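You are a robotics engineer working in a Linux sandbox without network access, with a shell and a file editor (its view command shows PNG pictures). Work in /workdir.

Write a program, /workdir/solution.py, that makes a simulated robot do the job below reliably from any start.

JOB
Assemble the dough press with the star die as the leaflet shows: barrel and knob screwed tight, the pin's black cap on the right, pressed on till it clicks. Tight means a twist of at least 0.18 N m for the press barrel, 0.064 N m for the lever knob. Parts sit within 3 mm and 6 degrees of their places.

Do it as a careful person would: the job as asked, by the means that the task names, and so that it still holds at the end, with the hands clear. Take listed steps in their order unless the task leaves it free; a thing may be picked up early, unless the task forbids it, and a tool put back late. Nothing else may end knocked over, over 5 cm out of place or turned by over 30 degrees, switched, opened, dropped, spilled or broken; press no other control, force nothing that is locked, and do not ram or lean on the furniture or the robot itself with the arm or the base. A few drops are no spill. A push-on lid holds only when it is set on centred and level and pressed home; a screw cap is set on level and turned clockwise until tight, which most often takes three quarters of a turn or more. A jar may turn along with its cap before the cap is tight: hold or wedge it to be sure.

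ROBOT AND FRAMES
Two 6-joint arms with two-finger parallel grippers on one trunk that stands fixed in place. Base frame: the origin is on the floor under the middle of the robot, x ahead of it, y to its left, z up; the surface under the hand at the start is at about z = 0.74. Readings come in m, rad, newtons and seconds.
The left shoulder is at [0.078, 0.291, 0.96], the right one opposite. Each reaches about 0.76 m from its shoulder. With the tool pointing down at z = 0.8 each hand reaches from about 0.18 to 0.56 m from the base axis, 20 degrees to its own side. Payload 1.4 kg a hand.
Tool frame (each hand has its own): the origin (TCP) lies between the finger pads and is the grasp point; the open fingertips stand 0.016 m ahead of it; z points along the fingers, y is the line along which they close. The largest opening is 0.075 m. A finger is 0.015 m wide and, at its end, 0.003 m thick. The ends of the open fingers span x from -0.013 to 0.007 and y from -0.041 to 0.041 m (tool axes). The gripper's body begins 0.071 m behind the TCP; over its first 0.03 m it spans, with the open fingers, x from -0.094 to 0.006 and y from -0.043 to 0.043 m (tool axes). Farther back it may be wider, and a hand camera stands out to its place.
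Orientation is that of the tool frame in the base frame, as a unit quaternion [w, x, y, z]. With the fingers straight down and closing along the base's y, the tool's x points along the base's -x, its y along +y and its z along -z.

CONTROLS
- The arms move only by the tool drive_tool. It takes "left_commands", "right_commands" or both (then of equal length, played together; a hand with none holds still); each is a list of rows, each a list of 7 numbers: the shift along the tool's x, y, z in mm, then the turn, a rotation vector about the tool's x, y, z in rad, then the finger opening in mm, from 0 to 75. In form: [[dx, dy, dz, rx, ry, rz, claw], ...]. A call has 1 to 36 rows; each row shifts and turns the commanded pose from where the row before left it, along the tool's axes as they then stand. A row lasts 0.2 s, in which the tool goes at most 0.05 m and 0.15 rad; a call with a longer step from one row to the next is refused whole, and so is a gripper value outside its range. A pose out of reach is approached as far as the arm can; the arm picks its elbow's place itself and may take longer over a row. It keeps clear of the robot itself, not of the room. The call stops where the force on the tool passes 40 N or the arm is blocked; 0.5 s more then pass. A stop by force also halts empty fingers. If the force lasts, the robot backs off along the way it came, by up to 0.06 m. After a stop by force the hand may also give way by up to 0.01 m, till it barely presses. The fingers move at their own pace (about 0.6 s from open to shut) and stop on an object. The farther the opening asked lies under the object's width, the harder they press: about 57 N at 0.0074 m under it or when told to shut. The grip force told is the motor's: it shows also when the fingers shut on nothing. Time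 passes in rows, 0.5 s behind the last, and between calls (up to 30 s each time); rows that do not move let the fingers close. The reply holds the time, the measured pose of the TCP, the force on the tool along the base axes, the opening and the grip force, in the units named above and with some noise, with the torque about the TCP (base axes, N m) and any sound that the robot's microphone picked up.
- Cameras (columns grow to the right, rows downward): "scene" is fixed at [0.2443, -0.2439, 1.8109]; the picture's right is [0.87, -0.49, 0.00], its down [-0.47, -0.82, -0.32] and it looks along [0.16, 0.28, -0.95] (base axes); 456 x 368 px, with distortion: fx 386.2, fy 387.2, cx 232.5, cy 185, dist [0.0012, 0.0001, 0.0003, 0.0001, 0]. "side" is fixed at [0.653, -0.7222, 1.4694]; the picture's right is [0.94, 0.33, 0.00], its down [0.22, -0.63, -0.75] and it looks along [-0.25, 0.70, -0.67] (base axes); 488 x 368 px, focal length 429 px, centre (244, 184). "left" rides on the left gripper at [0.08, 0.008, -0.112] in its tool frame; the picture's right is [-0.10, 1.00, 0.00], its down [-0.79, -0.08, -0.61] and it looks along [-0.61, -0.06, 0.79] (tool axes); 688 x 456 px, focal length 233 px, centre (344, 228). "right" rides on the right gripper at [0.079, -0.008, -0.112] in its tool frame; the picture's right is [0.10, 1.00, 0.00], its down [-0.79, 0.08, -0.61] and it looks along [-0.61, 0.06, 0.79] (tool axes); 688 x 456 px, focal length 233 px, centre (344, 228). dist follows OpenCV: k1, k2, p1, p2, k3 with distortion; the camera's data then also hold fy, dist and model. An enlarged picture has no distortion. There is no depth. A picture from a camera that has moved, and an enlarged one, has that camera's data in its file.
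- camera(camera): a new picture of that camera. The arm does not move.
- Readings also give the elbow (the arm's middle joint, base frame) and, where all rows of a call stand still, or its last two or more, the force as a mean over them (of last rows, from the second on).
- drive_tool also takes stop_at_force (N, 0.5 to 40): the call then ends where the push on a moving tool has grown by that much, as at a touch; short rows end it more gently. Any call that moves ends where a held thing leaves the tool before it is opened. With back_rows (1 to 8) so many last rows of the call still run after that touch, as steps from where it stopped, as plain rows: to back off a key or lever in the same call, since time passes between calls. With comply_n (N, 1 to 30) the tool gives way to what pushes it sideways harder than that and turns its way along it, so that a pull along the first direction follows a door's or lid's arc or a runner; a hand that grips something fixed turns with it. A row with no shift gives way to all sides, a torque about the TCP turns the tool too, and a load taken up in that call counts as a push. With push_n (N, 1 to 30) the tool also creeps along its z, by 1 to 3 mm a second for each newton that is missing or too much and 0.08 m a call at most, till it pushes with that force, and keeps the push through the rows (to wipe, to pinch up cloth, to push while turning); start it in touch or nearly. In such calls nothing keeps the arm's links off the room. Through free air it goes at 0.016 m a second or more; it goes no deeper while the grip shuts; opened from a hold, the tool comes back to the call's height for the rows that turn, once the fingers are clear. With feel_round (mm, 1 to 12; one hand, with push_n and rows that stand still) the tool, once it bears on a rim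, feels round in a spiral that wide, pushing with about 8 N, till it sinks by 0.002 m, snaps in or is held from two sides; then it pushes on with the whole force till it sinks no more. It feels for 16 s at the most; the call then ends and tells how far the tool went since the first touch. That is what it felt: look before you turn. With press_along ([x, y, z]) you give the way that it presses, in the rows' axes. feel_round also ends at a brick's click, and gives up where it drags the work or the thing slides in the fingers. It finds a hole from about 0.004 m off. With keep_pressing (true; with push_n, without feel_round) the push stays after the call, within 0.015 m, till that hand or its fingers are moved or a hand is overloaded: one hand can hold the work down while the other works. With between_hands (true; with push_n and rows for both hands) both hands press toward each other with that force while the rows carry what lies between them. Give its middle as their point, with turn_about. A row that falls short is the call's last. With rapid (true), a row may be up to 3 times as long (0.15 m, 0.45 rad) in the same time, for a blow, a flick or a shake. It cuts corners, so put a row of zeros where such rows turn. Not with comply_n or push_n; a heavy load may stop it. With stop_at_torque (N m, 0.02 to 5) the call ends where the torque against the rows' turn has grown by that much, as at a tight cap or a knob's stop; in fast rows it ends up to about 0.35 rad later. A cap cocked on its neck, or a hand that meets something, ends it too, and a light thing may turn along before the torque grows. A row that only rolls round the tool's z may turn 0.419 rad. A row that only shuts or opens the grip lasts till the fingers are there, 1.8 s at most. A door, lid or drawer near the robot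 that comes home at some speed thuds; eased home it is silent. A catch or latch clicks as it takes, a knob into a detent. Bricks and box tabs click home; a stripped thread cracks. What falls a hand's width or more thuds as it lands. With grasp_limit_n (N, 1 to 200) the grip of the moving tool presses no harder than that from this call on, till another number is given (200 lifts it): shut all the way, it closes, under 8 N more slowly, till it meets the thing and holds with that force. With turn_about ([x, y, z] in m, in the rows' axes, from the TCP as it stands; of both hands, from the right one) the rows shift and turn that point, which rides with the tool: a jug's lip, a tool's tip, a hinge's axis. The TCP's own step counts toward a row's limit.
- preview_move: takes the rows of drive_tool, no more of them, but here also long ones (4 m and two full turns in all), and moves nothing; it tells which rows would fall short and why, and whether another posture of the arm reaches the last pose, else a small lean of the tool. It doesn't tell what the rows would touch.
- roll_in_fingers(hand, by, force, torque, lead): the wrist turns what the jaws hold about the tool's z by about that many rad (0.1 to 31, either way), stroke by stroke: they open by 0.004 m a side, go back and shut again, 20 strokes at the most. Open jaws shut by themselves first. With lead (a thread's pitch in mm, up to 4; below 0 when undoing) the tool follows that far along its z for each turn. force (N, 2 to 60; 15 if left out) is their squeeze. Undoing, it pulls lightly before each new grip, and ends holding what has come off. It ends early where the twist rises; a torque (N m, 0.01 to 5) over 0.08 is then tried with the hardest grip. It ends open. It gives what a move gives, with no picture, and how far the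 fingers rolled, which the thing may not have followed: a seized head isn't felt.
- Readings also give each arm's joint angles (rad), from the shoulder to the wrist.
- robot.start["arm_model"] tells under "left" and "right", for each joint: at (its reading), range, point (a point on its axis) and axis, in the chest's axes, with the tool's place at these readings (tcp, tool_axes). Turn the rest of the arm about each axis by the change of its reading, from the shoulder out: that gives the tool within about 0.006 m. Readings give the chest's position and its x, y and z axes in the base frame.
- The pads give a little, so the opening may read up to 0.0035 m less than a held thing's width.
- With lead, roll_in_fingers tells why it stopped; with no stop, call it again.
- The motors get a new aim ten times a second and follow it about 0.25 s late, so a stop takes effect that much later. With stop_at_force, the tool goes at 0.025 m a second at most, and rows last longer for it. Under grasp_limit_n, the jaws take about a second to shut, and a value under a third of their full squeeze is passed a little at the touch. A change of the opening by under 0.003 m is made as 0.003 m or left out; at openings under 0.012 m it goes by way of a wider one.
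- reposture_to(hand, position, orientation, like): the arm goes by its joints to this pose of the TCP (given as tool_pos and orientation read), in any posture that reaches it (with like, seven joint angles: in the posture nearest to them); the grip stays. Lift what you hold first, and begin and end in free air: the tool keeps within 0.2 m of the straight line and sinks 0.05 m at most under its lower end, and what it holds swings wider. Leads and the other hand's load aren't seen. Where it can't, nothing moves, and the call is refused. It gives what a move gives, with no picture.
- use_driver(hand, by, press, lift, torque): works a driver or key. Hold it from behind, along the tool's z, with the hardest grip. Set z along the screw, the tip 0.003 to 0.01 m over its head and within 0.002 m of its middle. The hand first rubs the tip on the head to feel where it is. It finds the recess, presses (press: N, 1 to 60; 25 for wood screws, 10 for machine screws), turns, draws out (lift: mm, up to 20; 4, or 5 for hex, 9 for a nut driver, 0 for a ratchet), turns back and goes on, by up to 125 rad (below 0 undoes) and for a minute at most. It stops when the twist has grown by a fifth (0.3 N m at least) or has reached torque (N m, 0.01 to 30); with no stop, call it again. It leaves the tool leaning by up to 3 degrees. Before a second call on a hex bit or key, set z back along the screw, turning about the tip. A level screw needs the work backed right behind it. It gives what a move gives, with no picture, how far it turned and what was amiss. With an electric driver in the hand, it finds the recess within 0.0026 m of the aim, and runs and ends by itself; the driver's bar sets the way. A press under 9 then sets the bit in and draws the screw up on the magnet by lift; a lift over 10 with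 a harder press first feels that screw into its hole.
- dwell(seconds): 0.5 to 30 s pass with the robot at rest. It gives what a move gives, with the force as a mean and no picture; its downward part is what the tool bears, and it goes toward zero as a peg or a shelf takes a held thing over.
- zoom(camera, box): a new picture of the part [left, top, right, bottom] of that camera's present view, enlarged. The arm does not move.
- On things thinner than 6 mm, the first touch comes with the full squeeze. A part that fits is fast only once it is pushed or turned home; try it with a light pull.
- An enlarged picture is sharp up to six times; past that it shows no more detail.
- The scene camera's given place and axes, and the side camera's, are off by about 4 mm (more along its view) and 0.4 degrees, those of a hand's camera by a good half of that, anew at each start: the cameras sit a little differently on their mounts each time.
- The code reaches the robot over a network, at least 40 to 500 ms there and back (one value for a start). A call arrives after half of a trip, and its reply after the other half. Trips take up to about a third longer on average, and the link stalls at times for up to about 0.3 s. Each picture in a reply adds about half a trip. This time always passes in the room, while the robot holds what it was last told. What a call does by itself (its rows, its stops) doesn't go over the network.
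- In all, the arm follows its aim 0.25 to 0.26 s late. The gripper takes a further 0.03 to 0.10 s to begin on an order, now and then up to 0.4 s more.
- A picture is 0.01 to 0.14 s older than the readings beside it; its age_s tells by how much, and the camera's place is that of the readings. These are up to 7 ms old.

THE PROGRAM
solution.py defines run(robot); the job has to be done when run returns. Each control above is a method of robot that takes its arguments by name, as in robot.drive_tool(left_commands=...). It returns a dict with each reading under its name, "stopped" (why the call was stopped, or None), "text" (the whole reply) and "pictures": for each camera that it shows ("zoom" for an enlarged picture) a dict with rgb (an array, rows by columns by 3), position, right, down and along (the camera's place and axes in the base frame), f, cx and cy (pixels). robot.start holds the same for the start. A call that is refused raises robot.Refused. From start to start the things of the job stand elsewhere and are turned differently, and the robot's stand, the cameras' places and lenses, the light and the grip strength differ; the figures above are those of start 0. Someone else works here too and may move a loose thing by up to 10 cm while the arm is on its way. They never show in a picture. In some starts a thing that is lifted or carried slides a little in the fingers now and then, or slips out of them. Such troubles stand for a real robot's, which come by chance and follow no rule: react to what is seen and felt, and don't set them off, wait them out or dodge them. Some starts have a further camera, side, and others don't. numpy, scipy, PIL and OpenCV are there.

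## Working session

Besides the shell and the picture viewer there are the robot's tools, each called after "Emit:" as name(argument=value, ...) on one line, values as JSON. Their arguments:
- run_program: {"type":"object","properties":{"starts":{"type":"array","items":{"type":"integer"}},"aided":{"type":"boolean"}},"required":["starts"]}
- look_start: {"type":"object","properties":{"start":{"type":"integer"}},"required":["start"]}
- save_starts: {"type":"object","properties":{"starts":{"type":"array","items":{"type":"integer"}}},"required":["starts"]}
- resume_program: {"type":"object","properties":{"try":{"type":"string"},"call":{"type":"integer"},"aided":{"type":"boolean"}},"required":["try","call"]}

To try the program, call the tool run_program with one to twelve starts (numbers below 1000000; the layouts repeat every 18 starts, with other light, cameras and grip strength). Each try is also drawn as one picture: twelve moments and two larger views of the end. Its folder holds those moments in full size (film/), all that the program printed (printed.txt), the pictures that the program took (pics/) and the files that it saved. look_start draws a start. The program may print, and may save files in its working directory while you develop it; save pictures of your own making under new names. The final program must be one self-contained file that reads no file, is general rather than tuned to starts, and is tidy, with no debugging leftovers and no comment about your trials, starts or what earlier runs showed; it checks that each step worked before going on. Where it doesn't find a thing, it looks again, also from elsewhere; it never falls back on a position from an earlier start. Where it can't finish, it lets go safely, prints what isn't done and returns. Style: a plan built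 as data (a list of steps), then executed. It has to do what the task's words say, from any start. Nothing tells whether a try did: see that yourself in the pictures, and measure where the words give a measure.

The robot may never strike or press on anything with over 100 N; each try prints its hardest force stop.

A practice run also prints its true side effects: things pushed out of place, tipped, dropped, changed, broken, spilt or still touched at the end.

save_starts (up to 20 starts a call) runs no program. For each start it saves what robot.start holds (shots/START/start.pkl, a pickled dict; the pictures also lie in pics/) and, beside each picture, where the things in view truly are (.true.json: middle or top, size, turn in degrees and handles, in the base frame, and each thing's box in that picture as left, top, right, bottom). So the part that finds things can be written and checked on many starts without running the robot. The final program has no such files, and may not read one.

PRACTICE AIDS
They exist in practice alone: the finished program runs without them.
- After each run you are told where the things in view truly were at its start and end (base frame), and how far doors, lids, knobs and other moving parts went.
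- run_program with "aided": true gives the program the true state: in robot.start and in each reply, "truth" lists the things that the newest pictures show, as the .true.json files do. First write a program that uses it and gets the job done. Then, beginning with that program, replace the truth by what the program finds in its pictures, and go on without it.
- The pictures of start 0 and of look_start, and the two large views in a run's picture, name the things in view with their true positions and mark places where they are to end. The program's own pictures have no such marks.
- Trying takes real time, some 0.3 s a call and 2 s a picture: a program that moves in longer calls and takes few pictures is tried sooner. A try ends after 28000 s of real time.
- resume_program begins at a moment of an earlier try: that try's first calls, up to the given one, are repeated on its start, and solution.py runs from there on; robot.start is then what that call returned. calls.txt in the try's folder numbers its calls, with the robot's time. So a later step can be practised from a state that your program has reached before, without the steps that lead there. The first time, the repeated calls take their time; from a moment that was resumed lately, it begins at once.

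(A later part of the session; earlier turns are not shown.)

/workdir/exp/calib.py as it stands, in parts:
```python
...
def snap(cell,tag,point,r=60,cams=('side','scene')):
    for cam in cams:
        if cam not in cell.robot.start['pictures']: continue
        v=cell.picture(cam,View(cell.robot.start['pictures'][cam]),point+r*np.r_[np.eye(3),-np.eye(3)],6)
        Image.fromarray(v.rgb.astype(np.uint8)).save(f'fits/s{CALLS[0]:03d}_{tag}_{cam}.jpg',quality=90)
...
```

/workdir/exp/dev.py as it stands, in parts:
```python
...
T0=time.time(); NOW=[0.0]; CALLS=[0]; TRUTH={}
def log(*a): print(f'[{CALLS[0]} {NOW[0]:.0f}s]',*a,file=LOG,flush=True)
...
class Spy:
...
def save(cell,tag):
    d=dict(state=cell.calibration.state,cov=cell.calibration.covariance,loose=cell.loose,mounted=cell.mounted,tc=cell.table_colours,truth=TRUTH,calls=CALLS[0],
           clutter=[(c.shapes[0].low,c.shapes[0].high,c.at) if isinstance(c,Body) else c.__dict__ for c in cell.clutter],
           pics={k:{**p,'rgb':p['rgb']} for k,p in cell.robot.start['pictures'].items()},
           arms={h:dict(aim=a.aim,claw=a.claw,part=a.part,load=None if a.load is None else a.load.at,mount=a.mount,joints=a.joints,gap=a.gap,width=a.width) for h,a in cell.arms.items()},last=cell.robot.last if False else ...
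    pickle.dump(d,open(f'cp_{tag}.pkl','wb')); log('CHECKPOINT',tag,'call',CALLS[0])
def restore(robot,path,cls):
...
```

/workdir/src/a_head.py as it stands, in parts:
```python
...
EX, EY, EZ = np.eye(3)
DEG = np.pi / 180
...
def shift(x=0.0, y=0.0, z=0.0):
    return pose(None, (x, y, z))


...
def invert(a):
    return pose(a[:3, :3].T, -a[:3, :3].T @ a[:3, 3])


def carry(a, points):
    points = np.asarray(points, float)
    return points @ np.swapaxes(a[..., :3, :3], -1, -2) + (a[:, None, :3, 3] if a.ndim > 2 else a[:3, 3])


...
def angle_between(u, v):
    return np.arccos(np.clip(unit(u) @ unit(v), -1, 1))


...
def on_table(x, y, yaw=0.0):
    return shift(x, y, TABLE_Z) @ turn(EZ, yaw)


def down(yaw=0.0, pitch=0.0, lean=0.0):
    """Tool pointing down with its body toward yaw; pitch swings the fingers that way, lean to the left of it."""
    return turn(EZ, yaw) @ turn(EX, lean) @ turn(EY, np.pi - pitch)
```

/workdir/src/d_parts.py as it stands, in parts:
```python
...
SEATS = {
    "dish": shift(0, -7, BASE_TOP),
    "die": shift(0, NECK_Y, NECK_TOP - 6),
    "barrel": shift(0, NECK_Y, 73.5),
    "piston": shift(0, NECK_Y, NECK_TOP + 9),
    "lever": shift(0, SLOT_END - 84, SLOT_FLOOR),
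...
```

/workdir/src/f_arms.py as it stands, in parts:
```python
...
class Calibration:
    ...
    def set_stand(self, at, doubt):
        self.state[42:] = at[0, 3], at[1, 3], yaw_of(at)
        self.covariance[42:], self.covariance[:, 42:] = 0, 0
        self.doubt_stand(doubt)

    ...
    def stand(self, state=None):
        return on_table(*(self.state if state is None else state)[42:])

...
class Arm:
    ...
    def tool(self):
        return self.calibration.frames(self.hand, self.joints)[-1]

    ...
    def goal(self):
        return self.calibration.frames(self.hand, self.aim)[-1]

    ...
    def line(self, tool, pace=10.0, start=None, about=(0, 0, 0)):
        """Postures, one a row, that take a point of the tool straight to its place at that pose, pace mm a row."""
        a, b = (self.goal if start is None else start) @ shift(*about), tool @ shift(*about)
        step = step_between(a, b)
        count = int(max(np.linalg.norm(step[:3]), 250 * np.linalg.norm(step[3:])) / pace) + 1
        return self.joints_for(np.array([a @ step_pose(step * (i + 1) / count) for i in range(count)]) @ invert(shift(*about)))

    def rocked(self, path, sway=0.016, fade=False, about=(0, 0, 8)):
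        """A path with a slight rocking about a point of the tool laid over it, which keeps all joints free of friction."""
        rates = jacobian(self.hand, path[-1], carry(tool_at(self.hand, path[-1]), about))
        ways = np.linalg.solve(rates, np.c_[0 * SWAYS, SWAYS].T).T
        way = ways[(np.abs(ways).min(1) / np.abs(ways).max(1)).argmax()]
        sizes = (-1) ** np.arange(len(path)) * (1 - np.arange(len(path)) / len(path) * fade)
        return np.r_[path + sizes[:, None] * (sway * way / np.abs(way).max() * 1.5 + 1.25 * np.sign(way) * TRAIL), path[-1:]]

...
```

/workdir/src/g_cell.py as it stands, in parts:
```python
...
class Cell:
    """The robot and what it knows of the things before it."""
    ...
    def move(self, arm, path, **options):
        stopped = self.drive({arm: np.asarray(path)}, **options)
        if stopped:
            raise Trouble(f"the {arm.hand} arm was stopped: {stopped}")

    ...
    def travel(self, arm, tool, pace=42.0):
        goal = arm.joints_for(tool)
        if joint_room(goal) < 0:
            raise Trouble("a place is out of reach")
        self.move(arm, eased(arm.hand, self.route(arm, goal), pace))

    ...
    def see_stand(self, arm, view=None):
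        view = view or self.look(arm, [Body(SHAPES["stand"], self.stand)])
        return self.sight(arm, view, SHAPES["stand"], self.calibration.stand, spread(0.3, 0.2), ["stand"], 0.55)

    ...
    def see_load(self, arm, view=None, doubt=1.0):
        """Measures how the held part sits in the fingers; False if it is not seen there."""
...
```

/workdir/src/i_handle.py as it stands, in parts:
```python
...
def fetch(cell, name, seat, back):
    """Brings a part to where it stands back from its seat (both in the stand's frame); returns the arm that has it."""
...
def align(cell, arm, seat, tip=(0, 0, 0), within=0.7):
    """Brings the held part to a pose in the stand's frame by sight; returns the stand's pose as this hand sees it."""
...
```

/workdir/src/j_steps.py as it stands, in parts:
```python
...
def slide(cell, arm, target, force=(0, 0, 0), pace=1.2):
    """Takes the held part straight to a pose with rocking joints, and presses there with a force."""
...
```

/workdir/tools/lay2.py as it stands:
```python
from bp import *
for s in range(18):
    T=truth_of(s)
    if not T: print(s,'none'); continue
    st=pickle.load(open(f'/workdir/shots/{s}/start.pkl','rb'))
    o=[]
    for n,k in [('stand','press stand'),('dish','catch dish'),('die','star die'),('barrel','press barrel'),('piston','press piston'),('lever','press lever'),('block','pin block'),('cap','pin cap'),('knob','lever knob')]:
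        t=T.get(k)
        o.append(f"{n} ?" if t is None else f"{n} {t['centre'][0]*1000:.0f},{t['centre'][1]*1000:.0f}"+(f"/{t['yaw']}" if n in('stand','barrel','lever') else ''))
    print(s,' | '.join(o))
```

```bash
cd /workdir; cat src/i_handle.py src/j_steps.py exp/dev.py exp/calib.py exp/e6.py
```

```text
# ---------------------------------------------------------------- taking parts and putting them down

def park(cell, arm):
    goal = shift(225, 335 * SIDES[arm.hand], 1010) @ down(0, 5 * DEG)
    if np.linalg.norm(arm.goal[:3, 3] - goal[:3, 3]) > 30:
        cell.travel(arm, goal)


def go_alone(cell, arm, tool):
    """Travels to a pose, with the other arm out of the way."""
    other = cell.other(arm)
    ahead = arm.balls(np.linspace(arm.aim, arm.joints_for(tool), 8), load=arm.load).reshape(-1, 4)
    if other.gaps(ahead + [0, 0, 0, 15]).min() < ROOMY:
        park(cell, other)
    cell.travel(arm, tool)


def holds_it(arm):
    return abs(arm.gap - arm.width + 1) < 4.5


def let_go(cell, arm, opening, back):
    """Opens the fingers and draws the hand back."""
    cell.set_claw(arm, opening)
    arm.part, arm.load = None, None
    cell.move(arm, arm.line(shift(*back) @ arm.goal, 16))


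def pick(cell, carry):
    """Takes a part from the table; False if it is not where it was or does not come along."""
    arm, name, handling = carry.arm, carry.name, HANDLING[carry.name]
    relative = invert(cell.loose[name]) @ carry.start
    arm.claw = handling.wide
    go_alone(cell, arm, shift(z=handling.lift) @ carry.start)
    if cell.see_loose(arm, name) is None:
        return False
    cell.settle(arm, cell.loose[name] @ relative, within=1.5)
    cell.set_claw(arm, 0.0, grasp_limit_n=handling.squeeze)
    held = invert(arm.tool) @ cell.loose[name]
    arm.part, arm.width, arm.load = name, carry.width, Body(SHAPES[name], shift(y=-(held @ relative)[1, 3]) @ held)
    if not holds_it(arm):
        let_go(cell, arm, handling.wide, handling.lift * EZ)
        return False
    lift = arm.line(shift(z=handling.lift) @ arm.goal, 5 if name == "pin" else 12)
    cell.move(arm, arm.rocked(lift, 0.004) if name == "pin" else lift)
    del cell.loose[name]
    cell.see_load(arm)
    return True


def upright_on(at, target):
    """A round part's pose moved onto a target with the least turning."""
    return pose(swing(at[:3, 2], target[:3, 2])[:3, :3] @ at[:3, :3], target[:3, 3])


def tool_for(arm, target):
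    """The tool pose that brings the held part to a pose."""
    if arm.part != "lever":
        target = upright_on(arm.goal @ arm.load.at, target)
    return target @ invert(arm.load.at)


def put_down(cell, carry):
    arm, name = carry.arm, carry.name
    go_alone(cell, arm, shift(z=HOVER) @ carry.end)
    cell.see_load(arm)
    cell.settle(arm, tool_for(arm, shift(z=4) @ carry.rest), within=2)
    cell.move(arm, arm.rocked(arm.line(tool_for(arm, shift(z=-1) @ carry.rest), 1.3), 0.002))
    cell.loose[name] = carry.rest
    let_go(cell, arm, HANDLING[name].wide, HOVER * EZ)
    cell.see_loose(arm, name)


def fetch(cell, name, seat, back):
    """Brings a part to where it stands back from its seat (both in the stand's frame); returns the arm that has it."""
    for _ in range(8):
        way = cell.stand[:3, :3] @ back
        stances = Stances(cell, name, cell.stand @ seat, way, HANDLING[name].slack, [name])
        carry = plan_carry(cell, name, stances)
        if not pick(cell, carry):
            continue
        if carry.rest is not None:
            put_down(cell, carry)
            continue
        go_alone(cell, carry.arm, shift(*way) @ carry.end)
        return carry.arm
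    raise Trouble(f"the {name} could not be fetched")


def align(cell, arm, seat, tip=(0, 0, 0), within=0.7):
    """Brings the held part to a pose in the stand's frame by sight; returns the stand's pose as this hand sees it."""
    for _ in range(4):
        stand = cell.see_stand(arm)
        if stand is None or not cell.see_load(arm):
            raise Trouble(f"the {arm.part} or the stand is not seen")
        about, goal = carry(arm.load.at, tip), tool_for(arm, stand @ seat)
        if np.linalg.norm(carry(arm.tool, about) - carry(goal, about)) < within:
            break
        near = np.linalg.norm(step_between(arm.tool, goal)[:3]) < 4
        cell.settle(arm, goal, within=within, about=about)
        if near:
            break
    return stand


# ---------------------------------------------------------------- fitting parts

def standoff(arm, seat):
    """How far the held part still stands back from a seat along its axis."""
    return (invert(seat) @ arm.tool @ arm.load.at)[2, 3]


def slide(cell, arm, target, force=(0, 0, 0), pace=1.2):
    """Takes the held part straight to a pose with rocking joints, and presses there with a force."""
    about = arm.load.at[:3, 3]
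    path = arm.line(tool_for(arm, target), pace, about=about)
    path = np.r_[path, path[-1] + np.outer([0.3, 0.6, 1, 1, 1], arm.strain(force, about))[:5 if np.any(force) else 2]]
    cell.move(arm, arm.rocked(path, 0.003, about=about))
    cell.calibration.doubt_stand(1.0)


def relax(cell, arm):
    """Takes the strain out of an arm."""
    cell.move(arm, np.linspace(arm.aim, arm.joints, 4)[1:])


def nudge(cell, name, start, end, reach):
    """Pushes a part along the stand's y with the fingertips; the poses are the part's, reach is from there to its face."""
    way, face = cell.stand[:3, :3] @ (start - end)[:3, 3], shift(y=-reach)
    stances = Stances(cell, "nudge", cell.stand @ end @ face, way * (1 + 9 / np.linalg.norm(way)), 0, [name])
    plan = Carry(cell, name, stances, stances, stances.marks)
    if plan.mark <= 0:
        raise Trouble(f"no way to push the {name}")
    arm, relative = plan.arm, invert(cell.stand @ end) @ plan.end
    arm.claw = 0.0
    go_alone(cell, arm, cell.stand @ shift(0, -12, 20) @ start @ relative)
    stand = cell.see_stand(arm)
    if stand is None:
        raise Trouble("the stand is not seen")
    cell.settle(arm, stand @ shift(y=-8) @ start @ relative, within=1.5)
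    path = arm.line(stand @ shift(y=1) @ end @ relative, 3)
    cell.move(arm, arm.rocked(np.r_[path, path[-1:], path[-1:], path[-1:]], 0.003))
    cell.mounted[name] = end
    cell.calibration.doubt_stand(1.5)
    cell.move(arm, arm.line(stand @ shift(0, -35, 20) @ end @ relative, 12))
    return arm


def stroke_plan(cell, name, at):
    """The arm and the tool poses of the longest easy clockwise stroke on a part."""
    handling, best = HANDLING[name], (0, None, None)
    tools = at @ ROLLS[None] @ handling.holds[:, None]
    for arm in cell.arms.values():
        marks = rate_stances(cell, arm, tools, 12 * EZ, handling.slack, [name])
        for count in range(4, 11):
            runs = np.min([np.roll(marks, -i, 1) for i in range(count)], 0)
            runs = np.where(runs > 0, runs + 0.05 * count - 2 * handling.dislike[:, None], 0)
            hold, first = np.unravel_index(runs.argmax(), runs.shape)
            if runs.max() > best[0]:
                best = runs.max(), arm, (np.roll(tools[hold], -first, 0)[0], (count - 1) * 15 * DEG)
    if best[1] is None:
        raise Trouble(f"no way to turn the {name}")
    return best[1], *best[2]


def arc(arm, at, relative, start, end, step):
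    """Postures that take the tool round a part's axis, clockwise for growing angles."""
    angles = np.linspace(start, end, int(abs(end - start) / step) + 2)[1:]
    return arm.joints_for(at @ turns(EZ, -angles) @ relative)
import pickle, time, os, sys, traceback
from PIL import Image
np.set_printoptions(precision=2,suppress=True,linewidth=200)
LOG=open('log.txt','w')
T0=time.time(); NOW=[0.0]; CALLS=[0]; TRUTH={}
def log(*a): print(f'[{CALLS[0]} {NOW[0]:.0f}s]',*a,file=LOG,flush=True)
def v6(v): return np.array(v)*[1,1,1,1/DEG,1/DEG,1/DEG]
NAMES={'stand':'press stand','dish':'catch dish','die':'star die','barrel':'press barrel','piston':'press piston','lever':'press lever','block':'pin block','cap':'pin cap','knob':'lever knob','pin':'pivot pin'}
class Spy:
    def __init__(s,r):
        s.r=r; s.start=r.start; s.Refused=r.Refused; s.take(r.start)
    def take(s,rep):
        if 'time_s' in rep: NOW[0]=rep['time_s']
        for t in rep.get('truth') or []: TRUTH[t['name']]=t
    def __getattr__(s,n):
        f=getattr(s.r,n)
        def call(**k):
            CALLS[0]+=1; rep=f(**k); s.take(rep); s.last=rep
            if rep.get('stopped'): log('STOP',n,rep['stopped'][:110])
            for line in rep.get('text','').split('\n'):
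                if n not in('camera','zoom') and not line.startswith(('left','right','time','chest','truth','stopped in')) and line.strip(): log('  text:',line[:300])
            return rep
        return call
def true_pose(name,truth=None):
    t=(truth or TRUTH).get(NAMES[name])
    if t is None: return None
    c=np.array(t['centre'])*1000; yaw=t['yaw']*DEG
    if name=='barrel' and t['tilt']>45:
        return shift(c[0],c[1],TABLE_Z+25.6)@turn(EZ,yaw)@turn(EY,93*DEG)@shift(z=-35)
    if name=='pin': return on_table(c[0],c[1])@shift(z=5)
    return on_table(c[0],c[1],yaw)
def from_truth(cell):
    cell.calibration.set_stand(true_pose('stand'),1.0)
    for n in NAMES:
        if n!='stand' and true_pose(n) is not None: cell.loose[n]=true_pose(n)
    for n in ('noodle die','salt dough tub','play colour box'):
        t=TRUTH.get(n)
        if t:
            a,b,c=np.array(t['size'])*1000; cell.clutter.append(Body([Block('white',(-a/2,a/2),(-b/2,b/2),(0,c))],on_table(*np.array(t['centre'][:2])*1000,t['yaw']*DEG)))
def draw(view,bodies,others=(),scale=1):
    im=cv2.resize(view.rgb,None,fx=scale,fy=scale,interpolation=cv2.INTER_CUBIC).clip(0,255).astype(np.uint8)
    for b in bodies:
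        o=Outline(view,b,list(others),4,4.0)
        if not len(o.points): continue
        g,m=o.nearest(np.zeros(len(o.points)),1.5)
        for p,mm,w in zip(o.pixels,m,o.worth):
            c=((0,255,0) if w==1 else (0,255,255)) if mm>0.25 else (255,0,255)
            cv2.circle(im,tuple(np.rint(((p+.5)*scale-.5)*16).astype(int)),14,c,-1,cv2.LINE_AA,4)
    return im
os.makedirs('fits',exist_ok=True); NFIT=[0]; QUIET=[False]
_fit=Fit.__init__
def fit_init(s,views,body,modes,others=(),*a,**k):
    _fit(s,views,body,modes,others,*a,**k)
    if QUIET[0]: return
    name=next((n for n,sh in SHAPES.items() if sh is body.shapes),'x'); NFIT[0]+=1
    tag=f'{NFIT[0]:03d}_{name}'
    log('   fit',tag,f'sup {s.support:.2f} cov {s.cover:.2f} n {s.count} f {views[0].f[0]:.0f}','moved',v6(step_between(body.at,s.at)).round(1),'sd',v6(np.sqrt(np.diag(s.remaining))).round(1))
    Image.fromarray(draw(views[0],[Body(body.shapes,s.at)],others)).save(f'fits/{tag}.jpg',quality=88)
    v=views[0]
    pickle.dump(dict(rgb=v.rgb.astype(np.uint8),at=v.at,f=v.f,centre=v.centre,table=v.table,name=name,guess=body.at,modes=modes,result=s.at,
        others=[(next((n for n,sh in SHAPES.items() if sh is o.shapes),None) or ('hand',float(o.shapes[-2].corners[:,1].min()*2)),o.at) for o in others]),open(f'fits/{tag}.pkl','wb'))
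Fit.__init__=fit_init
def save(cell,tag):
    d=dict(state=cell.calibration.state,cov=cell.calibration.covariance,loose=cell.loose,mounted=cell.mounted,tc=cell.table_colours,truth=TRUTH,calls=CALLS[0],
           clutter=[(c.shapes[0].low,c.shapes[0].high,c.at) if isinstance(c,Body) else c.__dict__ for c in cell.clutter],
           pics={k:{**p,'rgb':p['rgb']} for k,p in cell.robot.start['pictures'].items()},
           arms={h:dict(aim=a.aim,claw=a.claw,part=a.part,load=None if a.load is None else a.load.at,mount=a.mount,joints=a.joints,gap=a.gap,width=a.width) for h,a in cell.arms.items()},last=cell.robot.last if False else None,start={k:v for k,v in cell.robot.start.items() if k!='pictures'})
    pickle.dump(d,open(f'cp_{tag}.pkl','wb')); log('CHECKPOINT',tag,'call',CALLS[0])
def restore(robot,path,cls):
    d=pickle.load(open(path,'rb')); robot.start={**d['start'],'pictures':d['pics']}; cell=cls(robot); CALLS[0]=d['calls']; TRUTH.update(d['truth'])
    cell.calibration.state,cell.calibration.covariance,cell.loose,cell.mounted,cell.table_colours=d['state'],d['cov'],d['loose'],d['mounted'],d['tc']
    for c in d['clutter']:
        if isinstance(c,tuple): cell.clutter.append(Body([Block('white',*zip(c[0],c[1]))],c[2]))
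        else: o=Clutter.__new__(Clutter); o.__dict__.update(c); cell.clutter.append(o)
    for h,a in d['arms'].items():
        arm=cell.arms[h]; arm.aim,arm.claw,arm.part,arm.mount,arm.joints,arm.gap=a['aim'],a['claw'],a['part'],a['mount'],a['joints'],a['gap']
        arm.width=a['width']; arm.load=None if a['load'] is None else Body(SHAPES[a['part']],a['load'])
    return cell
def lookouts(cell,arm,target):
    out=[]
    heading=np.arctan2(target[1]-300*SIDES[arm.hand],target[0]-60)
    for dy,pitch,lean,d in itertools.product(np.arange(-45,46,15),np.arange(0,51,10),(-20,0,20),(110,150,200)):
        out.append(shift(*target)@down(heading+dy*DEG,pitch*DEG,lean*DEG)@shift(20,0,-d))
    out=np.array(out); q=arm.joints_for(out); out=out[(joint_room(q)>0.15)&(np.abs(np.nan_to_num(q[:,5]))<1.3)]; return out
def calibrate(cell):
    for arm in cell.arms.values():
        park(cell,cell.other(arm))
        c=lookouts(cell,arm,carry(cell.stand,[0,10,70])); q=arm.joints_for(c)
        ok=np.minimum(*cell.clearance(arm,q))>24; c,q=c[ok],q[ok]
        seen=[np.median(q,0)]
        for k in range(3):
            d=np.min([np.linalg.norm(q-s,axis=1) for s in seen],0); i=d.argmin() if k==0 else d.argmax(); seen.append(q[i])
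            cell.travel(arm,c[i])
            if k==0 and arm.hand=='left' and TRUTH:
                cell.picture('scene'); cell.clutter.clear(); from_truth(cell)
            r=cell.see_stand(arm)
def where(cell,arm,stand,tag):
    d=invert(stand)@arm.tool@arm.load.at
    log(tag,'part in stand',d[:3,3],'axis',d[:3,2]/DEG,'F',arm.force,'T',arm.torque,'gap',arm.gap)
def snap(cell,tag,point,r=60,cams=('side','scene')):
    for cam in cams:
        if cam not in cell.robot.start['pictures']: continue
        v=cell.picture(cam,View(cell.robot.start['pictures'][cam]),point+r*np.r_[np.eye(3),-np.eye(3)],6)
        Image.fromarray(v.rgb.astype(np.uint8)).save(f'fits/s{CALLS[0]:03d}_{tag}_{cam}.jpg',quality=90)
def observe(cell,arm,target,pitches,headings=None,d=(50,70,100),park_other=False):
    out=[];cost=[]
    heading=np.arctan2(target[1]-300*SIDES[arm.hand],target[0]-60)
    hs=heading+np.arange(-75,76,15)*DEG if headings is None else np.array(headings)*DEG
    for (i,h),(k,pitch),dd,x in itertools.product(enumerate(hs),enumerate(pitches),d,(10,40)):
        out.append(shift(*target)@down(h,pitch*DEG)@shift(-x,0,-dd)); cost.append(k*1.0+dd*0.01+x*0.005+(abs(h-heading) if headings is None else i*0.7))
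    out=np.array(out); q=arm.joints_for(out); ok=joint_room(q)>0.1; out,q,cost=out[ok],q[ok],np.array(cost)[ok]
    if not len(q): log('no view'); return False
    ok=np.minimum(*cell.clearance(arm,q))>14
    if not ok.any(): log('no view'); return False
    cell.travel(arm,out[ok][cost[ok].argmin()]); return True
def off(cell,name,at):
    if at is None: log(name,'NOT SEEN'); return
    d=invert(SEATS[name])@at; log('SEAT',name,d[:3,3],'tilt',round(angle_between(d[:3,2],EZ)/DEG,1))
def w2(arm,seat,tag):
    d=invert(seat)@arm.tool@arm.load.at; log(tag,d[:3,3],'axis',d[:2,2]/DEG,'F',arm.force,'T',arm.torque,'gap',round(arm.gap,1))
def do_dish(cell):
    start=shift(0,-68,BASE_TOP)
    arm=fetch(cell,'dish',start,np.array([0,0,35.])); stand=align(cell,arm,shift(z=6)@start,within=1.2); w2(arm,stand@start,'aligned')
    slide(cell,arm,stand@start,-1.0*EZ); w2(arm,stand@start,'down'); relax(cell,arm)
    cell.mounted['dish']=start; let_go(cell,arm,68,35*EZ)
    arm=nudge(cell,'dish',start,SEATS['dish'],27); off(cell,'dish',cell.see_mounted(arm,'dish',SEATS['dish']))
def do_drop(cell,name,clear,hover):
    seat=SEATS[name]
    arm=fetch(cell,name,seat,np.array([0,0,clear+hover])); stand=align(cell,arm,shift(z=clear+4)@seat); w2(arm,stand@seat,'aligned')
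    slide(cell,arm,stand@shift(z=max(clear-7,0))@seat); w2(arm,stand@seat,'entered')
    if clear>7: slide(cell,arm,stand@shift(z=8 if name=='barrel' else 2)@seat,pace=1.2 if name=='barrel' else 3); w2(arm,stand@seat,'further')
    slide(cell,arm,stand@shift(z=6 if name=='barrel' else 0)@seat,-2.0*EZ); w2(arm,stand@seat,'pressed'); relax(cell,arm)
    cell.mounted[name]=seat; let_go(cell,arm,HANDLING[name].slack,30*EZ)
    at=cell.see_mounted(arm,name,seat,(2,2,5)); off(cell,name,at)
    if at is not None: cell.mounted[name]=at
def run(robot):
    robot=Spy(robot); cell=Cell(robot); from_truth(cell); calibrate(cell); save(cell,'cal')
    do_dish(cell); save(cell,'dish')
    do_drop(cell,'die',6,25); save(cell,'die')
    do_drop(cell,'barrel',19.5,20); save(cell,'barrel')
    log('real',time.time()-T0)
```

View /workdir/start0/pics/000_scene.png

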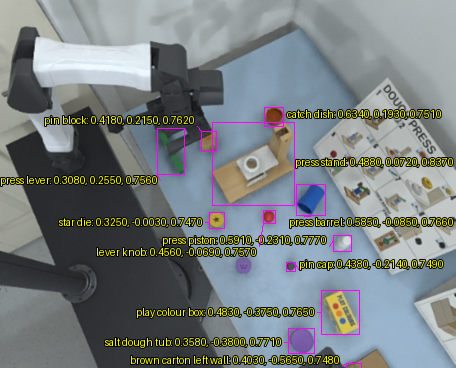

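```bash
cd /workdir; ls runs view pics | head -80; tail -30 runs/011_start7/log.txt; cd tools; python3 lay2.py; cat lib.py build.py t10.py
```

```text
pics:

runs:
002_start0
003_start0
003_start1
003_start6
004_start0
005_start0
005_start11
005_start5
006_start13
006_start4
007_start0
008_start0
009_start0
010_start0
011_start0
011_start7

view:
a.png
b.png
stand_fit.pkl
[44 78s] SEAT dish [-1.24 -0.15  1.31] tilt 0.8
[44 78s] CHECKPOINT dish call 44
[47 86s]    fit 016_die sup 0.96 cov 0.92 n 300 f 699 moved [ 1.1  1.3  0.6  0.1 -0.1 -0. ] sd [0.2 0.1 0.2 0.2 0.2 5. ]
[53 98s]    fit 017_die sup 0.86 cov 0.87 n 426 f 1162 moved [ 0.1  0.4  0.7  0.1 -0.2 -0. ] sd [0.2 0.1 0.1 0.1 0.1 0.7]
[55 100s]    fit 018_stand sup 0.96 cov 0.97 n 348 f 297 moved [-0.1  2.   0.3 -0.1  0.   0.7] sd [0.1 0.4 0.3 0.2 0.1 0.1]
[56 100s]    fit 019_die sup 0.88 cov 0.87 n 424 f 1168 moved [ 0.2 -0.  -0.4  0.1  0.1  0. ] sd [0.2 0.1 0.1 0.1 0.1 0.7]
[60 108s]    fit 020_stand sup 0.86 cov 0.97 n 227 f 233 moved [ 0.3  0.5  0.2 -0.1 -0.   0. ] sd [0.1 0.5 0.4 0.3 0.1 0.1]
[61 108s]    fit 021_die sup 0.84 cov 0.90 n 424 f 1168 moved [ 0.2  0.   0.1 -0.1 -0.   0. ] sd [0.2 0.1 0.1 0.1 0.1 0.7]
[64 116s] aligned [-0.3   0.32 10.34] axis [-0.1  -0.16] F [-0.4 -0.6 -0.3] T [ 0.03  0.01 -0.02] gap 41.7
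[65 119s] entered [0.38 0.32 4.67] axis [ 0.09 -0.27] F [ 0.  -0.5  0.8] T [ 0.01  0.03 -0.01] gap 41.7
[66 121s] pressed [-0.47 -0.34  2.67] axis [ 0.07 -0.27] F [ 0.7 -0.1  1.8] T [ 0.05 -0.05  0.04] gap 41.7
[70 124s]    fit 022_stand sup 0.92 cov 0.96 n 342 f 280 moved [ 0.7  0.5  0.8 -0.1 -0.   0.2] sd [0.1 0.4 0.2 0.2 0.1 0.1]
[71 124s]    fit 023_die sup 0.94 cov 0.94 n 313 f 699 moved [ 0.4  0.6 -0.3  0.3  0.   0. ] sd [0.1 0.3 0.2 0.2 0.2 2. ]
[71 124s] SEAT die [ 0.42  0.55 -0.28] tilt 0.3
[71 124s] CHECKPOINT die call 71
[74 131s]    fit 024_barrel sup 0.92 cov 0.94 n 340 f 504 moved [-0.3 -1.1 -2.2 -0.2 -0.1  0.2] sd [0.1 0.1 0.1 0.1 0.1 5. ]
[80 142s]    fit 025_barrel sup 0.68 cov 0.90 n 456 f 583 moved [-0.1  1.5 -0.3  0.2 -0.2  0. ] sd [0.1 0.1 0.1 0.2 0.1 0.7]
[82 144s]    fit 026_stand sup 0.95 cov 0.96 n 490 f 366 moved [-1.9  0.8 -0.1 -0.2  0.   0.3] sd [0.2 0.2 0.2 0.1 0.1 0.1]
[83 144s]    fit 027_barrel sup 0.72 cov 0.92 n 452 f 574 moved [-0.1  0.1  0.1 -0.   0.1 -0. ] sd [0.1 0.1 0.1 0.1 0.1 0.7]
[87 152s]    fit 028_stand sup 0.96 cov 0.95 n 492 f 338 moved [ 0.9  0.9  0.6 -0.3 -0.1 -0. ] sd [0.1 0.1 0.2 0.1 0.1 0.1]
[88 152s]    fit 029_barrel sup 0.73 cov 0.91 n 452 f 577 moved [-0.   0.  -0.3  0.   0.  -0. ] sd [0.1 0.1 0.1 0.1 0.1 0.7]
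[91 160s] aligned [-0.57  0.21 23.29] axis [ 0.27 -0.08] F [ 0.1  1.2 -0.2] T [0.02 0.   0.  ] gap 48.4
[92 163s] entered [-2.2   2.69 19.81] axis [ 0.56 -0.8 ] F [-0.2  0.  -0.1] T [ 0.    0.01 -0.06] gap 48.4
[93 165s] further [-3.9   5.43 19.61] axis [ 0.99 -1.57] F [ 0.5 -1.   0.4] T [-0.02  0.04 -0.03] gap 48.4
[94 168s] pressed [-4.54  4.77 19.  ] axis [ 1.15 -0.99] F [1.  0.7 5.4] T [-0.16  0.18 -0.01] gap 48.4
[98 171s]    fit 030_stand sup 0.94 cov 0.98 n 544 f 375 moved [-0.1  1.2  0.3  0.1  0.1 -0.2] sd [0.2 0.2 0.2 0.1 0.1 0.1]
[99 171s]    fit 031_barrel sup 0.90 cov 0.94 n 357 f 480 moved [-0.1  0.3  7.3  0.2  0.3  0. ] sd [0.1 0.1 0.1 0.2 0.2 2. ]
[99 171s] SEAT barrel [-0.15  0.26  7.26] tilt 0.4
[99 171s] CHECKPOINT barrel call 99
[99 171s] real 287.3832755088806
0 stand 488,72/-90.0 | dish 634,193 | die 325,-3 | barrel 585,-85/24.0 | piston 591,-231 | lever 308,255/178.0 | block 418,215 | cap 438,-214 | knob 456,-69
1 stand 475,33/99.0 | dish 369,203 | die 374,-110 | barrel 596,-103/-134.0 | piston 279,-129 | lever 538,266/66.0 | block 526,178 | cap 547,-211 | knob 437,-109
2 stand 550,-4/-80.0 | dish 351,69 | die 347,-71 | barrel 647,-137/-109.0 | piston 545,-242 | lever 465,244/18.0 | block 601,148 | cap 512,-161 | knob 427,-135
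3 stand 518,49/86.0 | dish 299,258 | die 318,65 | barrel 509,-117/118.0 | piston 567,-220 | lever 495,332/63.0 | block 374,160 | cap 389,-137 | knob 369,-64
4 none
5 stand 507,91/-93.0 | dish 288,168 | die 462,-161 | barrel 588,-67/137.0 | piston 406,219 | lever 346,335/97.0 | block 515,203 | cap 397,-178 | knob 466,-88
6 stand 607,71/-8.0 | dish 379,309 | die 426,34 | barrel 587,-157/-179.0 | piston 455,-86 | lever 533,272/-60.0 | block 443,152 | cap 444,-229 | knob 454,-175
7 stand 496,88/-88.0 | dish 326,316 | die 310,-22 | barrel 528,-46/87.0 | piston 440,-127 | lever 445,376/55.0 | block 544,265 | cap 443,-27 | knob 382,-13
8 stand 415,34/-86.0 | dish 565,154 | die 231,-42 | barrel 507,-102/127.0 | piston 439,-247 | lever 329,262/123.0 | block 367,137 | cap 363,-151 | knob 337,-84
9 stand 517,52/-82.0 | dish 347,351 | die 396,-153 | barrel 559,-122/112.0 | piston 284,5 | lever 451,186/-78.0 | block 321,77 | cap 421,-255 | knob 475,-99
10 stand 548,19/-94.0 | dish 372,138 | die 449,-94 | barrel 605,-143/90.0 | piston 534,-192 | lever 440,239/88.0 | block 499,138 | cap 440,-268 | knob 346,-33
11 stand 511,23/-84.0 | dish 385,173 | die 340,-63 | barrel 591,-108/88.0 | piston 564,-326 | lever 451,299/-49.0 | block 484,159 | cap 418,-129 | knob 506,-110
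12 stand 402,56/81.0 | dish 452,224 | die 393,-147 | barrel 582,19/-91.0 | piston 560,-60 | lever 520,347/129.0 | block ? | cap 526,-195 | knob 435,-72
13 none
14 none
15 stand 505,33/-96.0 | dish 274,172 | die 327,19 | barrel 545,-99/151.0 | piston 362,-107 | lever 387,285/81.0 | block 576,145 | cap 456,-221 | knob 421,-76
16 stand 610,77/-1.0 | dish 489,98 | die 474,-61 | barrel 625,-156/106.0 | piston 355,40 | lever 546,296/-89.0 | block 414,129 | cap 320,-188 | knob 473,-149
17 stand 463,119/-83.0 | dish 481,355 | die 319,6 | barrel 522,-66/14.0 | piston 488,-187 | lever 619,291/15.0 | block 509,276 | cap 447,-33 | knob 389,-44
import glob
for _p in sorted(glob.glob('/workdir/src/?_*.py')):
    exec(compile(open(_p).read(),_p,'exec'),globals())
np.set_printoptions(precision=2,suppress=True,linewidth=170)
import sys,glob
# build.py [extra files...]  -> solution.py ; "only=abc" limits the parts
only=[a[5:] for a in sys.argv[1:] if a.startswith('only=')]
out=[a[4:] for a in sys.argv[1:] if a.startswith('out=')]
parts=sorted(glob.glob('/workdir/src/?_*.py'))
if only: parts=[p for p in parts if p.split('/')[-1][0] in only[0]]
txt=''.join(open(p).read() for p in parts)
for f in sys.argv[1:]:
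    if '=' not in f: txt+='\n\n'+open(f).read()
open(out[0] if out else '/workdir/solution.py','w').write(txt)
from bp import *
import time,sys,os
os.chdir('/tmp'); exec(open('/workdir/exp/dev.py').read())
class R: pass
def mk(s):
    r=R(); r.start=pickle.load(open(f'/workdir/shots/{s}/start.pkl','rb')); TRUTH.clear(); TRUTH.update(truth_of(s))
    if not TRUTH: return None
    cell=Cell(r); from_truth(cell); return cell
SE={'dish':(shift(0,-68,BASE_TOP),(0,0,35),0),'die':(SEATS['die'],(0,0,31),0),'barrel':(SEATS['barrel'],(0,0,40),0),'piston':(SEATS['piston'],(0,0,70),0),
 'lever':(SEATS['lever'],(0,-35,15),0),'pin':(shift(-3)@SEATS['pin'],(-66,0,0),0),'cap':(shift(3)@SEATS['cap'],(28,0,0),0),'knob':(SEATS['knob'],(0,0,28),0)}
if __name__=='__main__':
  for s in map(int,sys.argv[1:]):
    cell=mk(s)
    if cell is None: continue
    o=[]
    for n,(at,back,stroke) in SE.items():
        if n not in cell.loose: continue
        t=time.time(); seat=Stances(cell,n,cell.stand@at,cell.stand[:3,:3]@back,HANDLING[n].slack,[n])
        k=0; txt=''
        try:
            while True:
                c=plan_carry(cell,n,seat); al=np.arctan2(-c.hold[2,0],-c.hold[2,2])/DEG; txt+=f'{c.arm.hand[0]}{al:.0f}({c.mark:.2f})'
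                if c.rest is None or k>3: break
                cell.loose[n]=c.rest; k+=1; txt+='>'
        except Trouble as e: txt+=f'X seat {seat.marks.max():.2f}'
        o.append(f'{n} {txt} {time.time()-t:.0f}s'); del cell.loose[n]; cell.mounted[n]=SEATS[n]
        if n=='dish': o.append(f"nudge {Stances(cell,'nudge',cell.stand@SEATS[n]@shift(y=-27),cell.stand[:3,:3]@[0,-70,0],0,[n]).marks.max():.2f}")
        if n in('barrel','knob'):
            try: a,T,ang=stroke_plan(cell,n,cell.stand@SEATS[n]); o.append(f'turn {a.hand[0]} {angle_between(T[:3,2],-EZ)/DEG:.0f} {ang/DEG:.0f}')
            except Trouble: o.append('turn X')
    print(s,cell.stand[:2,3],round(yaw_of(cell.stand)/DEG),' | '.join(o))
```

```bash
cd /workdir; cat > exp/e7.py <<'EOF'
def st(arm,tag):
    d=arm.tool[:3,3]-arm.goal[:3,3]
    log(tag,'tool-goal',d,'q-aim mrad',(1000*(arm.joints-arm.aim)).round(1),'F',arm.force,'T',arm.torque)
def run(robot):
    robot=Spy(robot); cell=Cell(robot); cell.calibration.set_stand(on_table(900,0),1)
    arm=cell.arms['right']
    T=shift(430,-60,1000)@down(30*DEG,40*DEG)
    cell.travel(arm,T); st(arm,'travel')
    def fade(about=(0,0,8)):
        cell.move(arm,arm.rocked(np.tile(arm.aim,(8,1)),fade=True,about=about))
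    for k in range(3): fade(); st(arm,'fade')
    for about in ((0,0,8),(-30,0,40)):
      for sway in (0.003,0.016):
        cell.move(arm,arm.rocked(np.tile(arm.aim,(20,1)),sway,about=about)); st(arm,f'rock {about} {sway}')
        fade(); st(arm,'fade')
    for k in range(2):
        cell.move(arm,arm.rocked(arm.line(shift(z=-12)@arm.goal,1.2),0.003)); st(arm,'slide down')
        fade(); st(arm,'fade')
    r=robot.preview_move(right_commands=[[10,0,0,0,0.1,0,75],[10,0,0,0,0.1,0,75]]); log(r['text'])
EOF
python3 tools/build.py exp/dev.py exp/e7.py
```

```text
(no output)
```

Emit:
run_program(starts=[0], aided=true)

```text
start 0: the program ran to its end; ended at 53 s after 17 calls; force stops 0; side effects: none; picture: runs/012_start0/film.png
truly, at the start (base frame, m): press stand middle [0.488, 0.072, 0.837], turned -90.0 degrees; catch dish middle [0.634, 0.193, 0.751], turned 121.0 degrees; star die middle [0.325, -0.003, 0.747], turned 147.0 degrees; press piston middle [0.591, -0.231, 0.777], turned -70.0 degrees; press lever middle [0.308, 0.255, 0.756], turned 178.0 degrees; pivot pin middle [0.418, 0.215, 0.78], turned 63.0 degrees; press barrel middle [0.585, -0.085, 0.766], turned 24.0 degrees; pin cap middle [0.438, -0.214, 0.749], turned -80.0 degrees; lever knob middle [0.456, -0.069, 0.757], turned 126.0 degrees; salt dough tub middle [0.358, -0.38, 0.771], turned -78.0 degrees; pin block middle [0.418, 0.215, 0.762], turned -117.0 degrees; brown carton left bottom flap middle [0.323, -0.565, 0.748], turned to 0.0 degrees (shut 90.0, open 0.0); brown carton front bottom flap middle [0.319, -0.595, 0.742], turned to 0.0 degrees (shut 90.0, open 0.0); brown carton left wall middle [0.403, -0.565, 0.748], turned to 2.0 degrees (shut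 90.0, open 0.0); play colour box middle [0.483, -0.375, 0.765], turned -97.0 degrees; brown carton middle [0.403, -0.595, 0.742], turned -90.0 degrees
truly, at the end (base frame, m): press stand middle [0.488, 0.072, 0.837], turned -90.0 degrees; catch dish middle [0.634, 0.193, 0.751], turned 121.0 degrees; star die middle [0.325, -0.003, 0.747], turned 147.0 degrees; press piston middle [0.591, -0.231, 0.777], turned -70.0 degrees; press lever middle [0.308, 0.255, 0.756], turned 178.0 degrees; pivot pin middle [0.418, 0.215, 0.78], turned 63.0 degrees; press barrel middle [0.585, -0.085, 0.766], turned 24.0 degrees; pin cap middle [0.438, -0.214, 0.749], turned -80.0 degrees; lever knob middle [0.456, -0.069, 0.757], turned 126.0 degrees; noodle die middle [0.328, -0.15, 0.747], turned 90.0 degrees; pin block middle [0.418, 0.215, 0.762], turned -117.0 degrees; dough press leaflet middle [0.77, -0.163, 0.873], turned -93.0 degrees; play colour box middle [0.483, -0.375, 0.765], turned -97.0 degrees; salt dough tub middle [0.358, -0.38, 0.771], turned -78.0 degrees; door lever middle [0.089, 0.522, 1.021], turned to -0.0 degrees (shut 0.0, open 40.0)
truly, parts that move: brown carton left bottom flap turns from 90 (shut) to 0 (open) degrees: 0 at the start, 0 to 0 on the way, 0 at the end; brown carton front bottom flap turns from 90 (shut) to 0 (open) degrees: 0 at the start, 0 to 0 on the way, 0 at the end; brown carton left wall turns from 90 (shut) to 0 (open) degrees: 2 at the start, 2 to 2 on the way, 2 at the end; door lever turns from 0 (shut) to 40 (open) degrees: -0 at the start, -0 to -0 on the way, -0 at the end
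```

```bash
cd /workdir; cat runs/012_start0/log.txt; cat runs/012_start0/calls.txt | cut -c1-200
```

```text
[1 3s] travel tool-goal [-2.7 -6.4 -1. ] q-aim mrad [-12.2 -11.6  11.5  12.7  12.  -12.6] F [-2.1 -2.1 -0.4] T [0.04 0.01 0.03]
[2 6s] fade tool-goal [ 0.  -0.8 -1. ] q-aim mrad [-2.6  0.3  2.5 -0.5  3.1 -0.8] F [ 0.  -0.4 -1.3] T [ 0.01 -0.03  0.01]
[3 8s] fade tool-goal [ 0.4 -0.3 -1.6] q-aim mrad [-1.1  3.   1.4 -1.7 -0.3  1.5] F [-0.3 -0.9 -0.4] T [ 0.02  0.01 -0.02]
[4 11s] fade tool-goal [-0.1 -1.2 -2.4] q-aim mrad [-1.8  2.1  4.3 -0.6 -1.2  1.1] F [-1.1 -0.1 -1.6] T [ 0.04 -0.04 -0.05]
[5 16s] rock (0, 0, 8) 0.003 tool-goal [-0.8 -1.8 -1.3] q-aim mrad [-3.1 -1.9  4.9  2.3  2.1 -1.1] F [-1.1 -0.4 -0.1] T [ 0.01 -0.02 -0.03]
[6 18s] fade tool-goal [ 1.1  0.2 -0.9] q-aim mrad [-2.6  4.  -1.2 -2.9  4.3 -0.4] F [ 0.  -0.2 -0.6] T [ 0.03  0.   -0.02]
[7 23s] rock (0, 0, 8) 0.016 tool-goal [-0.7  0.1 -2.9] q-aim mrad [ 2.8 -0.1 10.7 -8.6 -6.6  7.8] F [-0.6 -0.5 -0.4] T [ 0.01 -0.01  0.03]
[8 26s] fade tool-goal [ 0.5  0.1 -1.3] q-aim mrad [-0.8  0.4  5.5 -7.9  0.9 -0.4] F [0.1 0.  0.5] T [-0.02 -0.02  0.  ]
[9 31s] rock (-30, 0, 40) 0.003 tool-goal [ 0.6 -0.1 -2.9] q-aim mrad [-0.8  3.1  7.2 -9.   0.3 -2.1] F [-1.1  0.5  0.2] T [0.04 0.   0.03]
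[10 34s] fade tool-goal [ 0.4  0.6 -1.9] q-aim mrad [-0.   4.6  0.9 -3.1  1.5  1.2] F [ 1.6 -0.6  0.3] T [ 0.    0.01 -0.02]
[11 39s] rock (-30, 0, 40) 0.016 tool-goal [-0.8 -0.8 -3.6] q-aim mrad [ -0.2  -2.8  17.1 -13.2  -0.8   0.1] F [ 0.5 -0.3 -0.8] T [-0.01  0.01 -0.01]
[12 41s] fade tool-goal [ 1.  -0.9 -1.8] q-aim mrad [-4.2  1.7  5.1 -6.6  5.1 -6.4] F [-0.5 -0.5 -1.2] T [ 0.03 -0.03 -0.01]
[13 44s] slide down tool-goal [-1.1 -0.4 -0.4] q-aim mrad [-1.1 -3.1  4.6 -0.1  5.4 -3.2] F [-0.3  0.7 -0.5] T [ 0.   -0.04  0.01]
[14 47s] fade tool-goal [ 1.1  0.1 -1.8] q-aim mrad [ -2.5   0.8   8.3 -13.7   5.5  -7.3] F [ 0.3 -0.2  0.7] T [0.   0.   0.02]
[15 50s] slide down tool-goal [0.1 0.2 0.1] q-aim mrad [  0.9  -5.2   9.6 -12.4  -1.7  -0.4] F [1.  0.7 0.4] T [ 0.   -0.02  0.  ]
[16 52s] fade tool-goal [-0.5 -0.5 -4.1] q-aim mrad [ -1.3   1.4  13.5 -12.2   3.6  -3.5] F [-0.6 -0.7  0. ] T [ 0.01 -0.01  0.01]
[17 52s]   text: every row is in reach
[17 52s] every row is in reach
1 3.2 s drive_tool
2 5.8 s drive_tool
3 8.3 s drive_tool
4 10.9 s drive_tool
5 15.9 s drive_tool
6 18.5 s drive_tool
7 23.4 s drive_tool
8 26.0 s drive_tool
9 31.0 s drive_tool
10 33.5 s drive_tool
11 38.6 s drive_tool
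12 41.1 s drive_tool
13 44.3 s drive_tool
14 46.9 s drive_tool
15 49.8 s drive_tool
16 52.4 s drive_tool
17 52.6 s preview_move
```

```bash
cd /workdir; cat > exp/e8.py <<'EOF'
def off(cell,name,at):
    if at is None: log(name,'NOT SEEN'); return
    d=invert(SEATS[name])@at; log('SEAT',name,d[:3,3],'tilt',round(angle_between(d[:3,2],EZ)/DEG,1))
def w2(arm,seat,tag):
    d=invert(seat)@arm.tool@arm.load.at; g=invert(seat)@arm.goal@arm.load.at
    log(tag,d[:3,3],'axis',d[:2,2]/DEG,'aim',g[:3,3],'q-aim',(1000*(arm.joints-arm.aim)).round(0),'F',arm.force,'T',arm.torque,'gap',round(arm.gap,1))
def run(robot):
    robot=Spy(robot); cell=restore(robot,'/workdir/runs/011_start7/cp_die.pkl',Cell)
    name,clear,hover='barrel',19.5,20
    seat=SEATS[name]
    arm=fetch(cell,name,seat,np.array([0,0,clear+hover])); stand=align(cell,arm,shift(z=clear+4)@seat); w2(arm,stand@seat,'aligned')
    save(cell,'aligned')
    for z in (21,18,15,12,9,6):
        slide(cell,arm,stand@shift(z=z)@seat); w2(arm,stand@seat,f'to {z}')
        snap(cell,f'z{z}',carry(stand@seat,[0,0,20]),50,('side',))
        s=cell.see_stand(arm); cell.see_load(arm); 
        if s is not None: w2(arm,s@seat,'  seen')
    log('real',time.time()-T0)
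EOF
python3 tools/build.py exp/dev.py exp/calib.py exp/e8.py
```

```text
(no output)
```

Emit:
resume_program(try="011_start7", call=71, aided=true)

```text
start 7: the program ran to its end; ended at 175 s after 44 calls; force stops 0; side effects: press barrel is still touched; picture: runs/013_start7/film.png
truly, at the start (base frame, m): press stand middle [0.496, 0.088, 0.837], turned -88.0 degrees; catch dish middle [0.326, 0.316, 0.751], turned -92.0 degrees; star die middle [0.31, -0.022, 0.747], turned 122.0 degrees; press piston middle [0.44, -0.127, 0.777], turned 175.0 degrees; press lever middle [0.445, 0.376, 0.756], turned 55.0 degrees; pivot pin middle [0.544, 0.265, 0.78], turned 51.0 degrees; press barrel middle [0.528, -0.046, 0.775], turned 87.0 degrees; pin cap middle [0.443, -0.027, 0.749], turned -164.0 degrees; lever knob middle [0.382, -0.013, 0.757], turned 116.0 degrees; salt dough tub middle [0.358, -0.33, 0.771], turned -78.0 degrees; brown carton left bottom flap middle [0.323, -0.515, 0.748], turned to 0.0 degrees (shut 90.0, open 0.0); brown carton front bottom flap middle [0.319, -0.545, 0.742], turned to 0.0 degrees (shut 90.0, open 0.0); brown carton left wall middle [0.403, -0.515, 0.748], turned to 2.0 degrees (shut 90.0, open 0.0); play colour box middle [0.483, -0.325, 0.765], turned -97.0 degrees; brown carton left top flap middle [0.483, -0.515, 0.748], turned to 0.0 degrees (shut 90.0, open 0.0); pin block middle [0.544, 0.265, 0.762], turned -129.0 degrees
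truly, at the end (base frame, m): press stand middle [0.496, 0.088, 0.837], turned -88.0 degrees; catch dish middle [0.488, 0.089, 0.771], turned -114.0 degrees; star die middle [0.489, 0.088, 0.826], turned 174.0 degrees; press piston middle [0.44, -0.127, 0.777], turned 175.0 degrees; press lever middle [0.445, 0.376, 0.756], turned 55.0 degrees; pivot pin middle [0.544, 0.265, 0.78], turned 51.0 degrees; press barrel middle [0.489, 0.088, 0.858], turned 106.0 degrees; pin cap middle [0.443, -0.027, 0.749], turned -164.0 degrees; lever knob middle [0.382, -0.013, 0.757], turned 116.0 degrees; pin block middle [0.544, 0.265, 0.762], turned -129.0 degrees; dough press leaflet middle [0.759, 0.044, 0.873], turned -83.0 degrees; noodle die middle [0.328, -0.1, 0.747], turned 90.0 degrees; door lever middle [0.089, 0.572, 1.021], turned to -0.0 degrees (shut 0.0, open 40.0); play colour box middle [0.483, -0.325, 0.765], turned -97.0 degrees; salt dough tub middle [0.358, -0.33, 0.771], turned -78.0 degrees
truly, parts that move: brown carton left bottom flap turns from 90 (shut) to 0 (open) degrees: 0 at the start, 0 to 0 on the way, 0 at the end; brown carton front bottom flap turns from 90 (shut) to 0 (open) degrees: 0 at the start, 0 to 0 on the way, 0 at the end; brown carton left wall turns from 90 (shut) to 0 (open) degrees: 2 at the start, 2 to 2 on the way, 2 at the end; brown carton left top flap turns from 90 (shut) to 0 (open) degrees: 0 at the start, 0 to 0 on the way, 0 at the end; door lever turns from 0 (shut) to 40 (open) degrees: -0 at the start, -0 to -0 on the way, -0 at the end
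```

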